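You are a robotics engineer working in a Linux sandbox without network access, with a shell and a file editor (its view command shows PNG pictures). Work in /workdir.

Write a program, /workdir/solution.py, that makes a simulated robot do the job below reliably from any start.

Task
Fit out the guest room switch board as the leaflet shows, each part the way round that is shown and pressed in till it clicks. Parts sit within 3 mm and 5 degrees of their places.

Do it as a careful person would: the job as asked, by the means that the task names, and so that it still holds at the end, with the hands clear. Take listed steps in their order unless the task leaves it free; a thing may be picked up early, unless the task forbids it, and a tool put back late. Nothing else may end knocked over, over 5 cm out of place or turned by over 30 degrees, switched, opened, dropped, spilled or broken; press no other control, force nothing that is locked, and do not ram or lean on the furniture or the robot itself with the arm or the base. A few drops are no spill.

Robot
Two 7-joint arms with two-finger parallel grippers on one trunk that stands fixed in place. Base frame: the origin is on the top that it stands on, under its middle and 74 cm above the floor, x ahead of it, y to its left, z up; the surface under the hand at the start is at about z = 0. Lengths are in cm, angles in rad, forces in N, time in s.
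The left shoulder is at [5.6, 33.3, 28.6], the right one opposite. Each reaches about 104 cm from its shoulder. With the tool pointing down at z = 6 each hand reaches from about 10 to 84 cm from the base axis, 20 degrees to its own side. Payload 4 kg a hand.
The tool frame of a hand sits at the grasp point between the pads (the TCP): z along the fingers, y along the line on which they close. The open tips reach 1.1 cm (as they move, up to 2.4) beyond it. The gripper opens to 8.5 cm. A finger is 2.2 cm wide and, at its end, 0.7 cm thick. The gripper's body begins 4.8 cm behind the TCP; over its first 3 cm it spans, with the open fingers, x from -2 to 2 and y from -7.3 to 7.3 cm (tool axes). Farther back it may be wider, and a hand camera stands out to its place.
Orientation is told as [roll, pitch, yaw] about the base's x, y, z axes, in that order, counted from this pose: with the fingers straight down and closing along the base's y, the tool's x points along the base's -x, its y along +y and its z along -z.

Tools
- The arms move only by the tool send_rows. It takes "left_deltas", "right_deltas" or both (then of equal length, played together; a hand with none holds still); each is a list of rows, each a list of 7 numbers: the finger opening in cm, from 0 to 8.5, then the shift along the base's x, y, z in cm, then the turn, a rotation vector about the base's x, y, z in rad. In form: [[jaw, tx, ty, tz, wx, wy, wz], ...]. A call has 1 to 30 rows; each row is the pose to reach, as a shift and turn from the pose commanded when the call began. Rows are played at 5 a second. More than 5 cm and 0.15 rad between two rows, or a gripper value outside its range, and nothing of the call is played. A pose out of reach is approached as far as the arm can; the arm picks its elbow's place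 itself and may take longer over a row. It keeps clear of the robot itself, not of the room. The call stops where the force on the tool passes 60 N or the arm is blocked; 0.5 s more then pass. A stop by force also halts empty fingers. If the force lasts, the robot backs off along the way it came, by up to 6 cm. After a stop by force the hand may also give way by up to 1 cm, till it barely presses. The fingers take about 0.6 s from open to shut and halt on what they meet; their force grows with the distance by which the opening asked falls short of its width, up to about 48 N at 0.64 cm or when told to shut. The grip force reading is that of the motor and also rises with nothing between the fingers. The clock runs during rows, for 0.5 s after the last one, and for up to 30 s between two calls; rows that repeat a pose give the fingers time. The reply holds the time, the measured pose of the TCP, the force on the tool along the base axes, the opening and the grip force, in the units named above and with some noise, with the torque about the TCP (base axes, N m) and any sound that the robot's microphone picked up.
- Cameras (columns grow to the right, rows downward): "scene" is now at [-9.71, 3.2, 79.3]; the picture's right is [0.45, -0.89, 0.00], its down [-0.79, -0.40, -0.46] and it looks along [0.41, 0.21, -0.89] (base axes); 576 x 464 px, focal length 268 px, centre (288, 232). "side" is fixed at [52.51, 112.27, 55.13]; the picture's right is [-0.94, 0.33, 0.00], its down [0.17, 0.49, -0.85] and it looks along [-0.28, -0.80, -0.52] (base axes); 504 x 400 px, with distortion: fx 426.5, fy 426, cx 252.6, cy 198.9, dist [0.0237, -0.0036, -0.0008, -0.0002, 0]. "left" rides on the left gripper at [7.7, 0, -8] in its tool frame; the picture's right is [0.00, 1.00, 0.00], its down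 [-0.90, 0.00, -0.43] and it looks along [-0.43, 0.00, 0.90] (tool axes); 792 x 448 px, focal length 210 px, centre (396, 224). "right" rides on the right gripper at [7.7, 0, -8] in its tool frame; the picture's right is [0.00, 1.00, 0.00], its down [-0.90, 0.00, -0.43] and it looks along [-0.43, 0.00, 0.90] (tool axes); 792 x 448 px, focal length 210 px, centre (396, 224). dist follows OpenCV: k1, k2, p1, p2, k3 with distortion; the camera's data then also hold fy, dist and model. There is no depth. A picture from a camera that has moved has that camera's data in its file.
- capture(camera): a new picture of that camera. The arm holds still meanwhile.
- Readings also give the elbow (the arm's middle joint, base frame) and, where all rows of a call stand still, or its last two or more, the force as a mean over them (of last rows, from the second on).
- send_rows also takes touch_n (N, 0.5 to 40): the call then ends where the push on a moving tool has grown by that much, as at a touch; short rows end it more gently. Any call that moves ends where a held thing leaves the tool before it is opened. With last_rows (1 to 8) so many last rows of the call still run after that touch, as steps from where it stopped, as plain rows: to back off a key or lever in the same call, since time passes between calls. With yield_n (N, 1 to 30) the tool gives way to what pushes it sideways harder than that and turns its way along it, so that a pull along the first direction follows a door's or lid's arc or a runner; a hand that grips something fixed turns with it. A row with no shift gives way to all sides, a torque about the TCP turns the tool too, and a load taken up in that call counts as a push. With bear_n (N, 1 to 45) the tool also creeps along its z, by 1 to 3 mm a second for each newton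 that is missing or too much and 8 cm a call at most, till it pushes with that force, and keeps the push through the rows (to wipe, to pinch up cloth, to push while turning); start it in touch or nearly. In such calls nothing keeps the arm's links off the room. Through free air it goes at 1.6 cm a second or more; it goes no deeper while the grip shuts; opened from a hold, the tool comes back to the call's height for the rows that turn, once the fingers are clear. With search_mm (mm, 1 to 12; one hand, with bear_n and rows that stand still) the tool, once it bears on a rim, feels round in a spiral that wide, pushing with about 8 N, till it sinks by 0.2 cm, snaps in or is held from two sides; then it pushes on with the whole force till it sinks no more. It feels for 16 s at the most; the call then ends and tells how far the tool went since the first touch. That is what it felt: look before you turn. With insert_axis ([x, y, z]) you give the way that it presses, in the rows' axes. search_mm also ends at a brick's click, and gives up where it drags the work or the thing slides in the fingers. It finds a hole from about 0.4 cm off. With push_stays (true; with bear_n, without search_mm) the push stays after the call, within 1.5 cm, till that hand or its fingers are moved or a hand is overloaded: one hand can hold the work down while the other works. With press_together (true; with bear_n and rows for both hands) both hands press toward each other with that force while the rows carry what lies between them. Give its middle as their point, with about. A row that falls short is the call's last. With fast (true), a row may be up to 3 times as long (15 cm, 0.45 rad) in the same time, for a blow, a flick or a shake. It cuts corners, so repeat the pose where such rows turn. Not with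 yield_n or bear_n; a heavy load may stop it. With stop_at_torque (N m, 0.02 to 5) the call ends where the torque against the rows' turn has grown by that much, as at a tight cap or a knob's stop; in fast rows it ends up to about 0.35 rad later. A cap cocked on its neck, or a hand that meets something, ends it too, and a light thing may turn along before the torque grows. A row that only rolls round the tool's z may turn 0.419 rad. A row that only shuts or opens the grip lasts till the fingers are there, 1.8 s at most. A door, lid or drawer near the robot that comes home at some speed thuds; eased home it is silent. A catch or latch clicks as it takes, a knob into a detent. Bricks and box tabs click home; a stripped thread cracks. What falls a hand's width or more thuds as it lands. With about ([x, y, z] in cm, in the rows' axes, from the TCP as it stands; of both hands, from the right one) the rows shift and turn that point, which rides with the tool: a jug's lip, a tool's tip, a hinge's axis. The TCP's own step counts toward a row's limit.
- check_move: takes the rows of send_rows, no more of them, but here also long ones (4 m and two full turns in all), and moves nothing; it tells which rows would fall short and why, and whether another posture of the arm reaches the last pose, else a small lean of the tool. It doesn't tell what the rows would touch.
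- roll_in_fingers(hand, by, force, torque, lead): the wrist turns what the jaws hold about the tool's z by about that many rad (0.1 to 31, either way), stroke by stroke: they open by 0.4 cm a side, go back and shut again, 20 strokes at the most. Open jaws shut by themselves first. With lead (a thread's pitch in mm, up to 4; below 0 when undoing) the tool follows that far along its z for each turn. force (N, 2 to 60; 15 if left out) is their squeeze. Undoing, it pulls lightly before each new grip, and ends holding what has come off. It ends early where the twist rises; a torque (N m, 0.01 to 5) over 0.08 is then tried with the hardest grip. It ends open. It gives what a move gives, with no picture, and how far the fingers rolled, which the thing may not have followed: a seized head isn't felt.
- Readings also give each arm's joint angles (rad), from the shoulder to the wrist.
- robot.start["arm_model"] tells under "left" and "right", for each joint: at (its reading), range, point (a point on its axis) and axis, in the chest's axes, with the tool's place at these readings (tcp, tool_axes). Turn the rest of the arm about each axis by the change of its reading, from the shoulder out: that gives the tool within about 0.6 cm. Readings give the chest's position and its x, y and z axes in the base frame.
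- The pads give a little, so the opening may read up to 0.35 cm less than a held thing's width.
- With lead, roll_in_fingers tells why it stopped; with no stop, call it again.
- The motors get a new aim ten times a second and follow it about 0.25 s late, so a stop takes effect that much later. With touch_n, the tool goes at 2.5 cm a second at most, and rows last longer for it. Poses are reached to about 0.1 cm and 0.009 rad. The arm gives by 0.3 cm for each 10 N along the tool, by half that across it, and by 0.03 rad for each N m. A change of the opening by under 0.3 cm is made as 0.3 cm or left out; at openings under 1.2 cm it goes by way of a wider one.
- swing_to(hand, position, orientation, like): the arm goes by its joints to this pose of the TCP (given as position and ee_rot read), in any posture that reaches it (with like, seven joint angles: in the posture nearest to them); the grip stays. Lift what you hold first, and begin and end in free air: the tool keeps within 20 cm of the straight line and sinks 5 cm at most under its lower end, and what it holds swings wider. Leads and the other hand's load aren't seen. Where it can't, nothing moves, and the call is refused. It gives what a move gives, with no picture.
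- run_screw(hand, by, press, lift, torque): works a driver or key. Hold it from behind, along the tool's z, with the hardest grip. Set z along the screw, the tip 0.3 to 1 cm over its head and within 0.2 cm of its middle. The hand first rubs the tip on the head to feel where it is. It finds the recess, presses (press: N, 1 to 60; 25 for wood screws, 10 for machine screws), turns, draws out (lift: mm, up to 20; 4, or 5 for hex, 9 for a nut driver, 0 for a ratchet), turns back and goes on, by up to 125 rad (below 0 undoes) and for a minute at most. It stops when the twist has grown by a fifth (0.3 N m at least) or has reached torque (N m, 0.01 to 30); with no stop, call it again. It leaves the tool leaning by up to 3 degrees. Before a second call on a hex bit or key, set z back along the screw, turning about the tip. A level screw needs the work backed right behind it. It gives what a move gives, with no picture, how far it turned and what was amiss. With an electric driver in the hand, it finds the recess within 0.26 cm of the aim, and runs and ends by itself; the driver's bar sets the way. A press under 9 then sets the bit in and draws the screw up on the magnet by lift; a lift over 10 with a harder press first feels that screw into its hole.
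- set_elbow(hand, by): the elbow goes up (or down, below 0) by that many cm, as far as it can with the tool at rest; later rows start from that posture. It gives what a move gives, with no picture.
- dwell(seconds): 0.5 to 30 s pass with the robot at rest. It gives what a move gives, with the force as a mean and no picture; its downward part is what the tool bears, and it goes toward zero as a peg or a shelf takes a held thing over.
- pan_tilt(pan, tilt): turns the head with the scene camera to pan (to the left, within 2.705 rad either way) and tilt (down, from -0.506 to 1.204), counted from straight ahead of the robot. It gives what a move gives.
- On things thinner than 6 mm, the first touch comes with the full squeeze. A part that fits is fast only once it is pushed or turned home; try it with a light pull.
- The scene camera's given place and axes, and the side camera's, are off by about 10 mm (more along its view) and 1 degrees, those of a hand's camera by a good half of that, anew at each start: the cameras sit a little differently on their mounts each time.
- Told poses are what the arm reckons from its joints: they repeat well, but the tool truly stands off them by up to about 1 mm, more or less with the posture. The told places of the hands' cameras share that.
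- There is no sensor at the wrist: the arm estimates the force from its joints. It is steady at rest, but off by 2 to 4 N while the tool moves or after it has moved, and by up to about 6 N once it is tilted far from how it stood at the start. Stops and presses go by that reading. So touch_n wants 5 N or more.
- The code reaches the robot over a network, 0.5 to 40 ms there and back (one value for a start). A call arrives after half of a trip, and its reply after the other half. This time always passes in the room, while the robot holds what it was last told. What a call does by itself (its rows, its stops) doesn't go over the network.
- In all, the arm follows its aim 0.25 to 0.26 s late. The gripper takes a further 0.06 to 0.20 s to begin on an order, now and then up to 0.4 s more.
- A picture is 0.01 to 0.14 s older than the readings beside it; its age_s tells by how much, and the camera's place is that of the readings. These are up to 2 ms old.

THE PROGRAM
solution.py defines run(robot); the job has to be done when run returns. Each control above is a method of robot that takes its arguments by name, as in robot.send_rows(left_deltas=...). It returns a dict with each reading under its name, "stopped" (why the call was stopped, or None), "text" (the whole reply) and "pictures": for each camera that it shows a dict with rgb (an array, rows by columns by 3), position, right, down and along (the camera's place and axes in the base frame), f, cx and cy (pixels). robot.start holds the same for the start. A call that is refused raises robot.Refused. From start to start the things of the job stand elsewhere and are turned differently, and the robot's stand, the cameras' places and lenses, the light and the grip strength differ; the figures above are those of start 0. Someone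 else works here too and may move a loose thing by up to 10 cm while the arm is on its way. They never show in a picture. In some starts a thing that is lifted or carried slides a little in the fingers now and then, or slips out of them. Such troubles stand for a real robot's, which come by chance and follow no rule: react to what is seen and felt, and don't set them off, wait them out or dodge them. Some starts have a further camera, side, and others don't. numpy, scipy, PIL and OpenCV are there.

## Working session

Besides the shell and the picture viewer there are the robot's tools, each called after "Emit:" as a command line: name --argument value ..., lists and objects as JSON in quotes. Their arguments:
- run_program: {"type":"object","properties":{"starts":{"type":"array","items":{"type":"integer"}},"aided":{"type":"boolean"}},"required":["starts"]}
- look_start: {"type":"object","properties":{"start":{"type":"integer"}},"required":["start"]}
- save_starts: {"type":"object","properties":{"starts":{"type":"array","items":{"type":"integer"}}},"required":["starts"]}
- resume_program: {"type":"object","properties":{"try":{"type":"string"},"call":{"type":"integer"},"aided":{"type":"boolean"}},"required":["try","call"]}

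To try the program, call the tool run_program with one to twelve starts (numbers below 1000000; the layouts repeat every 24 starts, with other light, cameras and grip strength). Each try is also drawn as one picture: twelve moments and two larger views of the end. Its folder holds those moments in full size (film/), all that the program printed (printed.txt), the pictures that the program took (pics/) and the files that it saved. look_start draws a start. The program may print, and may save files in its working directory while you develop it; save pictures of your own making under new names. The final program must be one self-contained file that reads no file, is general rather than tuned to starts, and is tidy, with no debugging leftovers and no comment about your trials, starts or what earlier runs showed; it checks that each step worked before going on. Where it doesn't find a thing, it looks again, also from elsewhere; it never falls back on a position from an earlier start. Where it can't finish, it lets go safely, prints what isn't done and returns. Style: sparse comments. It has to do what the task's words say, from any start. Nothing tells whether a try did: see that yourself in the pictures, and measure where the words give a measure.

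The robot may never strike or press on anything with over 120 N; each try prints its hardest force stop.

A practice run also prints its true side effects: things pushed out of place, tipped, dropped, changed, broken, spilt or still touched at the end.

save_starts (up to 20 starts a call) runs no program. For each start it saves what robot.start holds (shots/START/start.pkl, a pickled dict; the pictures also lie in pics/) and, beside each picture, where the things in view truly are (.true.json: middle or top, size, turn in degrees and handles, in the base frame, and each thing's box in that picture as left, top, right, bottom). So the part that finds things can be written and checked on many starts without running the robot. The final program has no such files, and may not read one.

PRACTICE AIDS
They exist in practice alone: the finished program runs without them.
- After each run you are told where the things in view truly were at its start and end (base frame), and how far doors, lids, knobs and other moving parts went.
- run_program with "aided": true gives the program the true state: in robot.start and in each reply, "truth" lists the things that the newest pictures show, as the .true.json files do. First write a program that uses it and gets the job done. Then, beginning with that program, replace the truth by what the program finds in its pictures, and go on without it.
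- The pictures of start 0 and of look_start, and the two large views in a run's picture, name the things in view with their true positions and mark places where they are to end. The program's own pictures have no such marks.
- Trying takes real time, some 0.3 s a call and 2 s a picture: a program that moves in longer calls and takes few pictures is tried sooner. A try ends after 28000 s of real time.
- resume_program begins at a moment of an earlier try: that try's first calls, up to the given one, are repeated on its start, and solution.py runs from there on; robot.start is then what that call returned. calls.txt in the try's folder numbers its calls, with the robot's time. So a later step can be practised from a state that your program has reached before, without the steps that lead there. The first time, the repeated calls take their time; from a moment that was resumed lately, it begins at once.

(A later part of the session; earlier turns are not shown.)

View /workdir/v/a.png

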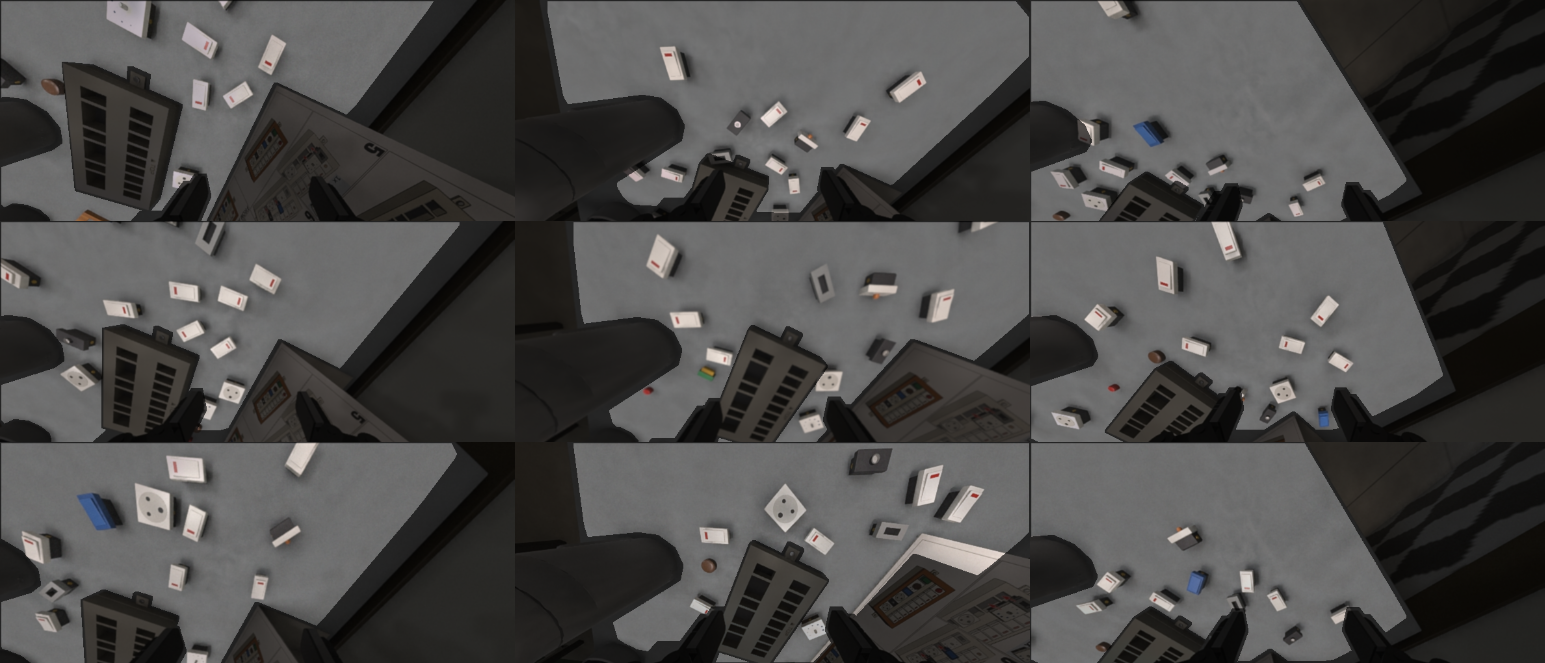

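```bash
cd /workdir && ls && wc -l src/*.py && cat src/a_geom.py src/b_kit.py
```

```text
__pycache__
cal0.py
d2.py
dev_wrap.py
dims.py
geo.py
lib.py
mk.sh
mount0.pkl
pics
runs
shots
solution.py
src
st.py
start0
tr.py
v
x1.py
xlib.py
  140 src/a_geom.py
   57 src/b_kit.py
  170 src/c_view.py
  214 src/d_arm.py
   31 src/e_sight.py
   44 src/f_room.py
  122 src/h_job.py
  778 total
"""Fit out the guest room switch board as its leaflet shows. Lengths in cm, angles in rad."""
import itertools
from functools import lru_cache

import cv2
import numpy as np
from numpy.linalg import inv, norm
from scipy.optimize import least_squares
from scipy.spatial import ConvexHull
from scipy.spatial.transform import Rotation

X, Y, Z = np.eye(3)


# ---------------------------------------------------------------- poses

def turn(vector):
    return cv2.Rodrigues(np.asarray(vector, float))[0]


def turn_vector(R):
    return Rotation.from_matrix(R[:3, :3]).as_rotvec()


def pose(place=(0, 0, 0), R=np.eye(3)):
    T = np.eye(4)
    T[:3, :3], T[:3, 3] = R[:3, :3], place
    return T


def shifted(T, by):
    return pose(T[:3, 3] + by, T)


def nudged(T, step):
    """T shifted by step[:3] and turned about its own origin by step[3:]."""
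    return pose(T[:3, 3] + step[:3], turn(step[3:]) @ T[:3, :3])


def difference(A, B):
    return np.r_[A[:3, 3] - B[:3, 3], turn_vector(A[:3, :3] @ B[:3, :3].T)]


def apply(T, points):
    return np.asarray(points) @ T[:3, :3].T + T[:3, 3]


def unit(v):
    return v / np.maximum(norm(v, axis=-1, keepdims=True), 1e-9)


def wrap(angle):
    return (angle + np.pi) % (2 * np.pi) - np.pi


def heading(v):
    return np.arctan2(v[1], v[0])


def bearing(angle):
    return np.array([np.cos(angle), np.sin(angle), 0.0])


def grid(*axes):
    return np.array(list(itertools.product(*axes)), float)


# ---------------------------------------------------------------- shapes

def prism(outline, z0, z1, material, slope=0.0):
    outline = np.asarray(outline, float)
    foot = np.c_[outline, np.full(len(outline), z0)]
    return foot, np.c_[outline, z1 + slope * outline[:, 1]], material


def box(width, length, z0, z1, material, x=0.0, y=0.0, slope=0.0):
    outline = np.array([[-1, -1], [1, -1], [1, 1], [-1, 1]]) * [width / 2, length / 2]
    return prism(outline + [x, y], z0, z1, material, slope)


def disc(radius, z0, z1, material, x=0.0, y=0.0):
    a = np.linspace(0, 2 * np.pi, 24 if radius > 0.6 else 12, endpoint=False)
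    outline = np.c_[np.cos(a), np.sin(a)] * radius / np.sqrt(np.cos(a[1] / 2))
    return prism(outline + [x, y], z0, z1, material)


class Shape:
    """A union of convex prisms; holes and printed marks are very thin ones."""

    def __init__(self, *solids, spacing=0.22):
        self.hulls = [np.vstack(s[:2]) for s in solids]
        self.corners = np.vstack(self.hulls)
        self.low, self.high = self.corners.min(0), self.corners.max(0)
        self.middle = (self.low + self.high) / 2
        normals, offsets, self.first, self.material, edges = [], [], [], [], []
        for foot, top, material in solids:
            n = len(foot)
            sides = unit(np.cross(np.roll(foot, -1, 0) - foot, Z))
            up = unit(np.cross(top[1] - top[0], top[2] - top[1]))
            self.first.append(len(normals))
            normals += [*sides, -Z, up]
            offsets += [*(sides * foot).sum(1), -foot[0, 2], up @ top[0]]
            self.material += [material] * (n + 2)
            for i in range(n):
                j = (i + 1) % n
                edges.append((top[i], top[j], up, sides[i], 0))
                if top[i, 2] - foot[i, 2] > 0.5 or foot[i, 2] < 0:
                    edges.append((foot[i], foot[j], -Z, sides[i], 0))
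                if top[i, 2] - foot[i, 2] > 0.5:
                    edges.append((foot[i], top[i], sides[i - 1], sides[i], n > 4))
        self.normals, self.offsets = np.array(normals), np.array(offsets)
        self.owner = np.searchsorted(self.first, np.arange(len(normals)), 'right') - 1
        samples = []
        for a, b, left, right, smooth in edges:
            n = max(1, int(norm(b - a) / spacing))
            samples += [np.r_[a + (b - a) * t, unit(b - a), left, right, smooth]
                        for t in np.arange(1, n + 1) / (n + 1)]
        self.samples = np.array(samples)

    def cast(self, eye, rays):
        """Where along each ray the shape is first hit, and which face (-1: none)."""
        rate = (rays @ self.normals.T).astype(np.float32)
        rate[np.abs(rate) < 1e-9] = 1e-9
        t = (self.offsets - self.normals @ eye).astype(np.float32) / rate
        entering = np.where(rate < 0, t, -np.inf)
        enter = np.maximum.reduceat(entering, self.first, axis=1)
        leave = np.minimum.reduceat(np.where(rate > 0, t, np.inf), self.first, axis=1)
        enter[(enter > leave) | (enter < 0)] = np.inf
        depth = enter.min(1)
        face = np.where(self.owner == enter.argmin(1)[:, None], entering, -np.inf).argmax(1)
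        return depth, np.where(np.isfinite(depth), face, -1)

    def edges_seen(self, eye):
        """Points on the edges and outlines in sight of the eye, with their directions."""
        s = self.samples
        sight = unit(eye - s[:, :3])
        a, b = (s[:, 6:9] * sight).sum(1), (s[:, 9:12] * sight).sum(1)
        s = s[np.where(s[:, 12] > 0, a * b < 0, np.maximum(a, b) > 0)]
        s = s[self.cast(eye, s[:, :3] - eye)[0] > 0.997]
        return s[:, :3], s[:, 3:6]


# ---------------------------------------------------------------- the kit

PITCH, ROW, BOARD_TOP = 2.45, 3.6, 3.8
SHOULDER, FACE, INK = 1.8, 2.78, 0.004


def module(bays, material, *extras):
    wider = (bays - 1) * PITCH
    return Shape(box(1.89 + wider, 3.58, 0.14, SHOULDER, 'black'),
                 box(2.33 + wider, 4.46, SHOULDER, FACE, material), *extras)


def paddle(material):
    return box(1.75, 3.36, FACE, 2.98, material, slope=0.065)


def spot(radius, x, y):
    return disc(radius, FACE, FACE + INK, 'ink', x, y)


def surround():
    corners = np.array([[-1, -1], [1, -1], [1, 1], [-1, 1], [-1, -1]]) / 2
    outer, inner = corners * [26.18, 14.95], corners * [22.13, 11.85]
    return Shape(*[prism([outer[i], outer[i + 1], inner[i + 1], inner[i]], 0, 0.86, 'wood')
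                   for i in range(4)], spacing=0.5)


SHAPES = {
    'rocker': module(1, 'white', paddle('white'),
                     box(1.06, 0.43, 2.9, 2.98 + INK, 'red', y=1.12, slope=0.065)),
    'neon': module(1, 'white', disc(0.39, FACE, 3.33, 'amber')),
    'outlet': module(2, 'white', spot(0.37, 0, 1.12), spot(0.27, 0.96, -0.53),
                     spot(0.27, -0.96, -0.53)),
    'fuse holder': module(1, 'grey', box(1.04, 2.44, FACE, FACE + INK, 'black')),
    'regulator': module(2, 'white', disc(0.3, FACE, 3.62, 'metal'),
                        *[spot(0.09 + 0.024 * i, *1.78 * bearing(np.radians(210 - 40 * i))[:2])
                          for i in range(7)]),
    'aerial': module(1, 'black', disc(0.48, FACE, 3.29, 'metal')),
    'chime': module(1, 'blue', paddle('blue')),
    'carrier': Shape(box(0.99, 2.38, 0, 0.9, 'brass'), box(1.45, 3.14, 0.9, 2.14, 'green')),
    'lens': Shape(disc(0.74, 0, 1.12, 'red')),
    'knob': Shape(disc(1.3, 0, 1.36, 'brown')),
    'frame': surround(),
}

# What goes where, in the order of the leaflet's steps: (kind, bays from the middle, row).
MODULES = [('rocker', i, 1) for i in range(4, -4, -1)] + [
    ('neon', -4, 1), ('outlet', 0.5, -1), ('outlet', 3.5, -1), ('fuse holder', -4, -1),
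    ('regulator', -2.5, -1), ('aerial', 2, -1), ('chime', -1, -1)]
WIDE = ('outlet', 'regulator')

# The board's origin is the middle of its top; its y points to the edge marked TOP.
BOARD = Shape(box(26.2, 15.0, -BOARD_TOP, 0, 'cream'),
              *[box(1.94 + PITCH * (kind in WIDE), 3.64, 0, INK, 'black', i * PITCH, row * ROW)
                for kind, i, row in MODULES], spacing=0.45)
```

```bash
cd /workdir && cat src/c_view.py src/d_arm.py
```

```text
# ---------------------------------------------------------------- pictures

def tip_length(opening):
    """How far the finger tips reach beyond the TCP."""
    return 2.3 - 5.7 + np.sqrt(5.7 ** 2 - (opening / 2 - 0.6) ** 2)


def hand_blocks(opening):
    """The gripper as convex blocks (their corners, in tool axes)."""
    w, tip = opening / 2, tip_length(opening)
    finger = [grid((-1.1, 1.1), (w - 0.05, w + 0.7), (tip, tip - 3.8)),
              grid((-0.8, 0.8), (w + 0.6, w + 1.4), (tip - 0.5, tip - 4)),
              grid((-1.5, 1.5), (w + 0.1, w + 2.0), (tip - 3.7, tip - 5.5)),
              np.r_[grid((-1.5, 1.5), (w + 1.5, w + 3.4), (tip - 4.3, tip - 5.5)),
                    grid((-1.5, 1.5), (3, 7.3), (-9,))],
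              np.r_[grid((-2, 2), (w + 0.1, w + 1.6), (tip - 5,)), grid((-2, 2), (0.6, 2.4), (-9,))]]
    return finger + [b * [1, -1, 1] for b in finger] + [grid((-3.8, 3.8), (-4, 4), (-5.5, -10))]


class View:
    """A picture and where it was taken from."""

    def __init__(self, picture, arm=None, links=()):
        self.rgb = cv2.GaussianBlur(np.asarray(picture['rgb'], np.float32), (0, 0), 0.65)
        axes = np.column_stack([picture['right'], picture['down'], picture['along']])
        self.told = pose(picture['position'], Rotation.from_matrix(axes).as_matrix())
        self.f, self.centre = picture['f'], np.array([picture['cx'], picture['cy']]) - 0.5
        self.arm, self.links, self.opening = arm, links, arm and arm.opening
        self.place()

    def place(self):
        """Take the camera's pose from the arm's calibration as it now stands."""
        self.T = self.arm.camera_pose(self.told) if self.arm else self.told
        self.eye, self.inverse = self.T[:3, 3], inv(self.T)
        blocks = list(self.links)
        if self.arm:
            self.tool = self.T @ inv(CAMERA @ self.arm.mount)
            blocks += [apply(self.tool, b) for b in hand_blocks(self.opening)]
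        self.blocked = self.cover(blocks, 2)

    def project(self, points):
        q = apply(self.inverse, points)
        return q[..., :2] / np.maximum(q[..., 2:], 0.05) * self.f + self.centre

    def rays(self, pixels):
        q = (np.asarray(pixels) - self.centre) / self.f
        return np.concatenate([q, np.ones(q.shape[:-1] + (1,))], -1) @ self.T[:3, :3].T

    def ground(self, pixels, z=0.0):
        rays = self.rays(pixels)
        return self.eye + rays * (z - self.eye[2]) / np.minimum(rays[..., 2:], -1e-3)

    def cover(self, blocks, grow=0):
        """The pixels that convex blocks take up."""
        mask = np.zeros(self.rgb.shape[:2], np.uint8)
        for corners in blocks:
            depth = apply(self.inverse, corners)[:, 2] - 1.0
            front = depth > 0
            if front.any():
                a, b = corners[front, None], corners[None, ~front]
                share = depth[front, None] / (depth[front, None] - depth[None, ~front])
                cuts = (a + (b - a) * share[..., None]).reshape(-1, 3)
                pixels = np.round(self.project(np.r_[corners[front], cuts])).astype(np.int32)
                cv2.fillConvexPoly(mask, cv2.convexHull(pixels), 1)
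        return cv2.dilate(mask, np.ones((2 * grow + 1,) * 2, np.uint8)) > 0


def sample(image, pixels, outside=0):
    pixels = np.clip(pixels, -1e4, 1e4).astype(np.float32)
    return cv2.remap(np.asarray(image, np.float32), pixels[..., 0], pixels[..., 1],
                     cv2.INTER_LINEAR, borderValue=(outside,) * 4)


def match_plan(view, z, near, reach, half, pattern, yaws, cell=0.25):
    """Find a light and dark pattern in the level plane at z. Gives its score and pose."""
    def lattice(hx, hy):
        x, y = np.meshgrid(np.arange(-hx, hx + 1e-6, cell), np.arange(-hy, hy + 1e-6, cell))
        return np.stack([x, y, 0 * x], -1)

    template = pattern(lattice(*half)).astype(np.float32)
    plane = lattice(half[0] + reach, half[1] + reach)
    light, best = view.rgb[..., 0], (-1.0, None)
    level = float(np.median(light[~view.blocked]))
    light = np.where(view.blocked, level, light)
    for yaw in yaws:
        T = pose([near[0], near[1], z], turn(Z * yaw))
        seen = sample(light, view.project(apply(T, plane)), level)
        _, score, _, at = cv2.minMaxLoc(cv2.matchTemplate(seen, template, cv2.TM_CCOEFF_NORMED))
        if score > best[0]:
            best = score, T @ pose([at[0] * cell - reach, at[1] * cell - reach, 0])
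    return best


def board_pattern(points):
    eye = Z * 1e3
    face = BOARD.cast(eye, points.reshape(-1, 3) - eye)[1].reshape(points.shape[:2])
    return np.where(face < 0, 0.45, BOARD.owner[face] == 0)


def leaflet_pattern(points):
    return (points[..., 0] > 0) & (np.abs(points[..., 1]) < 21)


# ---------------------------------------------------------------- fitting edges

def find_edges(view, shape, T, reach, hidden=None):
    """Pair the shape's edges with the picture's: points, pixels, normals, weights."""
    eye = apply(inv(T), view.eye)
    points, along = shape.edges_seen(eye)
    pixels = view.project(apply(T, points))
    tangent = unit(view.project(apply(T, points + 0.01 * along)) - pixels)
    normal = tangent[:, ::-1] * [-1, 1]
    steps = np.arange(-reach - 1, reach + 1.01, 0.5)
    lines = pixels[:, None] + steps[:, None] * normal[:, None]
    blocked = view.blocked if hidden is None else view.blocked | hidden
    free = sample(blocked, lines, 1).max(1) < 0.1
    colour = sum(sample(view.rgb, lines + k * tangent[:, None]) for k in (-1, 0, 1)) / 3
    slope = colour[:, 2:] - colour[:, :-2]
    strength = norm(slope, axis=2)

    # An edge between two materials has to have their contrast, the right way round.
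    sides = []
    for k in (-1.0, 1.0):
        face = shape.cast(eye, view.rays(pixels + k * normal) @ T[:3, :3])[1]
        sides.append(np.array([LIGHTNESS.get(m, np.nan) for m in shape.material] + [0])[face])
    rising = np.nan_to_num(sides[1] - sides[0])
    strength[(slope.sum(2) * rising[:, None] < 0) & (np.abs(rising) > 1)[:, None]] *= 0.1

    before, peak, after = strength[:, :-2], strength[:, 1:-1], strength[:, 2:]
    merit = peak * ((peak >= before) & (peak > after)) / (1 + (steps[2:-2] / reach) ** 2)
    i, k = np.arange(len(points)), merit.argmax(1)
    a, b, c = before[i, k], peak[i, k], after[i, k]
    offset = steps[k + 2] + 0.25 * (a - c) / np.minimum(a - 2 * b + c, -1e-6)
    weight = np.clip((b - 4) / 16, 0, 1) * (merit[i, k] > 0)
    found = pixels + np.clip(offset, -reach, reach)[:, None] * normal
    return points[free], found[free], normal[free], weight[free]


LIGHTNESS = {'white': 1, 'cream': 1, 'grey': 0, 'black': -2, 'ink': -2}
ON_TABLE = np.eye(6)[[0, 1, 5]]
ANY_WAY = np.eye(6)


def fit(views, shape, T, freedom, reaches=(4, 3, 2, 1.5), hidden=None, doubt=(1.0, 0.5)):
    """Refine a pose along the given freedoms. Also gives the share of edges that agree."""
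    hidden = hidden or [None] * len(views)
    prior = freedom / np.repeat(doubt, 3)
    moved, agreement = np.zeros(len(freedom)), 0.0
    for reach in reaches:
        pairs = [find_edges(v, shape, T, reach, h) for v, h in zip(views, hidden)]
        weight = np.concatenate([p[3] for p in pairs])
        if weight.sum() < 5:
            return T, 0.0

        def misfit(T):
            return np.concatenate([((v.project(apply(T, points)) - found) * normal).sum(1)
                                   for v, (points, found, normal, _) in zip(views, pairs)])

        r = misfit(T)
        J = np.column_stack([(misfit(nudged(T, 1e-4 * f)) - r) / 1e-4 for f in freedom])
        x = np.zeros(len(freedom))
        for scale in np.geomspace(reach, max(0.35, reach / 5), 6):
            w = weight / (1 + ((r + J @ x) / scale) ** 2)
            stiff = prior @ prior.T
            x = -np.linalg.solve(J.T * w @ J + stiff, J.T * w @ r + stiff @ moved)
        T, moved = nudged(T, x @ freedom), moved + x
        agreement = np.mean((np.abs(r + J @ x) < 0.8) & (weight > 0.1))
    return T, agreement


# ---------------------------------------------------------------- arms

TOOL_DOWN = np.diag([-1.0, 1.0, -1.0])
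CAMERA = pose([7.7, 0, -8], turn(-0.4449 * Y) @ turn(np.pi / 2 * Z))
UPPER_ARM, FOREARM, HAND = 42.08, 31.44, 30.95


class Trouble(Exception):
    """A step did not work out."""


def downward(yaw, lean=(0, 0, 0)):
    return turn(lean) @ turn(Z * yaw) @ TOOL_DOWN


def rod(a, b, radius):
    axis = unit(b - a)
    u = unit(np.cross(axis, [0.3, 0.9, 0.1]))
    ring = radius * np.array([turn(axis * t) @ u for t in np.arange(10) * np.pi / 5])
    return np.r_[a + ring, b + ring]


@lru_cache(None)
def hand_points(opening):
    """Points all over the fingers, then those of the rest of the hand, in tool axes."""
    w, tip = opening / 2, tip_length(opening)
    across = np.linspace(-1.1, 1.1, 5)
    finger = np.r_[grid(across, (w, w + 0.7), tip - np.arange(0, 3.7, 0.6)),
                   grid((-0.8, 0, 0.8), (w + 1.35,), tip - np.arange(0.6, 3.7, 1.0))]
    links = np.r_[grid((-1.9, 0, 1.9), (w, w + 1.7, w + 3.4), (tip - 4.3,)),
                  grid((-2, 0, 2), (0, 2.5, 5, 7.3), (-5.5, -8, -10.5))]
    body = [rod(-Z * z, -Z * (z + 3), r) for z, r in ((7, 4.2), (13, 4.3), (19, 4.5), (26, 5.5), (32, 6))]
    cameras = [grid((6.3, 9.9), (-2.2, 0, 2.2), (-7.3, -11)), grid((7.2,), (-4.7, 0, 4.7), (-13, -16))]
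    return np.r_[finger, finger * [1, -1, 1]], np.vstack([links, links * [1, -1, 1], *body, *cameras])


class Arm:
    def __init__(self, rig, side):
        self.rig, self.side = rig, side
        self.sign = 1 if side == 'left' else -1
        foot = rig.robot.start['arm_model'][side]['point'][0]
        self.shoulder = np.array([foot[0], foot[1], rig.robot.start['chest position'][2]])
        self.mount, self.offset = np.eye(4), np.zeros(3)
        told = self.told()
        self.camera_bias = rig.robot.start['pictures'][side]['position'] - (told @ CAMERA)[:3, 3]
        self.aim, self.jaw = told, min(self.opening, 8.5)
        self.load = np.zeros((0, 3))

    def reading(self, name):
        return np.array(self.rig.reply[f'{self.side}_{name}'], float)

    @property
    def opening(self):
        return float(self.reading('opening'))

    def told(self):
        R = Rotation.from_euler('xyz', self.reading('ee_rot')).as_matrix() @ TOOL_DOWN
        return pose(self.reading('position'), R)

    @property
    def tool(self):
        return shifted(self.told(), self.offset)

    @property
    def goal(self):
        return shifted(self.aim, self.offset)

    def camera_pose(self, told):
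        return shifted(told, self.offset - self.camera_bias) @ self.mount

    def links(self, with_hand):
        """The arm as convex blocks."""
        tool, elbow = self.tool, self.reading('elbow')
        wrist = apply(tool, -HAND * Z)
        blocks = [rod(self.shoulder * [1, 1, 0], self.shoulder - 13 * Z, 5.3),
                  rod(self.shoulder - 13 * Z, self.shoulder + 5 * Z, 7.2),
                  rod(self.shoulder, elbow, 7.2), rod(elbow, wrist, 6.5)]
        if with_hand:
            blocks.append(apply(tool, np.vstack(hand_points(8.5))))
        return blocks

    # A posture is (azimuth, shoulder, elbow, three wrist angles) with the elbow on top.

    def posture(self, T, flipped=False):
        v = apply(T, -HAND * Z) - self.shoulder
        cosine = (v @ v - UPPER_ARM ** 2 - FOREARM ** 2) / (2 * UPPER_ARM * FOREARM)
        elbow = np.arccos(np.clip(cosine, -1, 1))
        lift = np.arctan2(norm(v[:2]), v[2]) - np.arctan2(
            FOREARM * np.sin(elbow), UPPER_ARM + FOREARM * np.cos(elbow))
        M = (turn(Z * heading(v)) @ turn(Y * (lift + elbow))).T @ T[:3, :3] * [-1, -1, 1]
        a, b, c = heading(M[:, 2]), np.arccos(np.clip(M[2, 2], -1, 1)), np.arctan2(M[2, 1], -M[2, 0])
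        if flipped:
            a, b, c = wrap(a + np.pi), -b, wrap(c + np.pi)
        return np.array([heading(v), lift, elbow, a, b, c])

    def pose_at(self, q):
        upper = turn(Z * q[0]) @ turn(Y * q[1])
        fore = upper @ turn(Y * q[2])
        R = fore @ turn(Z * q[3]) @ turn(Y * q[4]) @ turn(Z * q[5]) * [-1, -1, 1]
        return pose(self.shoulder + UPPER_ARM * upper[:, 2] + FOREARM * fore[:, 2] + HAND * R[:, 2], R)

    def postures(self, T):
        both = self.posture(T), self.posture(T, True)
        return [q for q in both if abs(q[0]) < 2.6 and 0.4 < q[2] < 2.49 and abs(q[3]) < 2.3
                and abs(q[4]) < 1.95 and abs(q[5]) < 2.95]

    def strain(self, T):
        """0 for an easy pose, more near the joints' ends, infinite out of reach."""
        return min([max(0, q[2] - 2.4) * 4 + max(0, 0.7 - q[2]) * 2 + max(0, abs(q[5]) - 2.6) * 2
                    + max(0, 0.25 - abs(q[4])) * 3 for q in self.postures(T)], default=np.inf)

    def rows(self, poses, jaw):
        return [[float(jaw), *map(float, difference(T, self.goal))] for T in poses]

    def send(self, poses, jaw=None, **options):
        """Play one row for each pose."""
        self.jaw = self.jaw if jaw is None else float(np.clip(jaw, 0, 8.5))
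        options[f'{self.side}_deltas'] = self.rows(poses, self.jaw)
        reply = self.rig.call('send_rows', **options)
        self.aim = shifted(poses[-1], -self.offset)
        lag = difference(self.told(), self.aim)
        tracked = not reply['stopped'] and norm(lag[:3]) < 0.25 and norm(lag[3:]) < 0.02
        self.aim = nudged(self.aim, 0.25 * lag) if tracked and 'bear_n' not in options else self.told()
        return reply

    def follow(self, poses, jaw=None, step=4.0, **options):
        """Move through the poses. Gives the last reply; a stop ends the move."""
        dense = [self.goal]
        for T in poses:
            start, d = dense[-1], difference(T, dense[-1])
            n = int(max(norm(d[:3]) / step, norm(d[3:]) / 0.125)) + 1
            dense += [nudged(start, d * i / n) for i in range(1, n + 1)]
        dense = dense[1:]
        while True:
            n = 1
            while n < min(30, len(dense)) and norm(difference(dense[n], self.goal)[3:]) < 1.9:
                n += 1
            reply, dense = self.send(dense[:n], jaw, **options), dense[n:]
            if reply['stopped'] or not dense:
                return reply
            gap = difference(dense[0], self.goal)
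            if norm(gap[:3]) > 4.9 or norm(gap[3:]) > 0.148:
                raise Trouble('the arm fell short')

    def route(self, q0, q1, target, room, jaw):
        """Up, across above everything in the room, and down to the target."""
        points = np.vstack([*hand_points(round(max(jaw, self.opening), 1)), self.load])
        n = int(np.clip(np.abs(q1 - q0).max() / 0.2, 3, 24)) + 1
        way = [self.pose_at(q) for q in np.linspace(q0, q1, n)]
        way[0], way[-1] = self.goal, target
        level = np.linspace(way[0][2, 3], target[2, 3], n)
        needed = np.array([T[2, 3] + room.lift_needed(apply(T, points)) for T in way])
        needed[1:-1] = np.maximum.reduce([needed[:-2] - 1, needed[1:-1], needed[2:] - 1])
        return [shifted(T, Z * (z - T[2, 3])) for T, z in zip(way, np.maximum(level, needed))] + [target]

    def in_reach(self, poses):
        reply = self.rig.call('check_move', **{f'{self.side}_deltas': self.rows(poses, self.jaw)})
        return 'fall short' not in reply['text']

    def raise_elbow(self):
        across = unit(np.cross(Z, apply(self.tool, -HAND * Z) - self.shoulder))
        if abs((self.reading('elbow') - self.shoulder) @ across) > 9:
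            self.rig.call('set_elbow', hand=self.side, by=20)
            self.aim = self.told()

    def travel(self, target, room, jaw=None, then=()):
        """Go to the target through free air; the poses in then must be in reach from there."""
        jaw = self.jaw if jaw is None else jaw
        wrist = self.reading('joint angles')[4:] * [self.sign, 1, self.sign]
        starts = [self.posture(self.goal, flipped) for flipped in (False, True)]
        for q in starts:
            q[3:] = wrist + wrap(q[3:] - wrist)
        q0 = min(starts, key=lambda q: norm(q[3:] - wrist))
        for q1 in sorted(self.postures(target), key=lambda q: norm(q - q0) + 3 * abs(q[3])):
            way = self.route(q0, q1, target, room, jaw)
            if self.in_reach(way + list(then)):
                reply = self.follow(way, jaw)
                if reply['stopped'] or norm(difference(self.tool, target)[:3]) > 0.5:
                    raise Trouble(reply['stopped'] or 'the arm fell short')
                return self.raise_elbow()
        raise OutOfReach('the place is out of reach')

    def look(self):
        return self.rig.look(self.side)


class OutOfReach(Trouble):
    """Nothing moved."""


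class Rig:
    """The robot, its latest readings and what it has heard."""

    def __init__(self, robot):
        self.robot, self.reply, self.clicks = robot, robot.start, 0
        self.arms = {side: Arm(self, side) for side in ('left', 'right')}

    def call(self, name, **arguments):
        try:
            reply = getattr(self.robot, name)(**arguments)
        except self.robot.Refused as refusal:
            raise Trouble(str(refusal)) from None
        if 'left_position' in reply:
            self.reply = reply
        return reply

    def view(self, camera, picture):
        links = [b for side, arm in self.arms.items() for b in arm.links(side != camera)]
        return View(picture, self.arms.get(camera), links)

    def look(self, camera):
        return self.view(camera, self.call('capture', camera=camera)['pictures'][camera])
```

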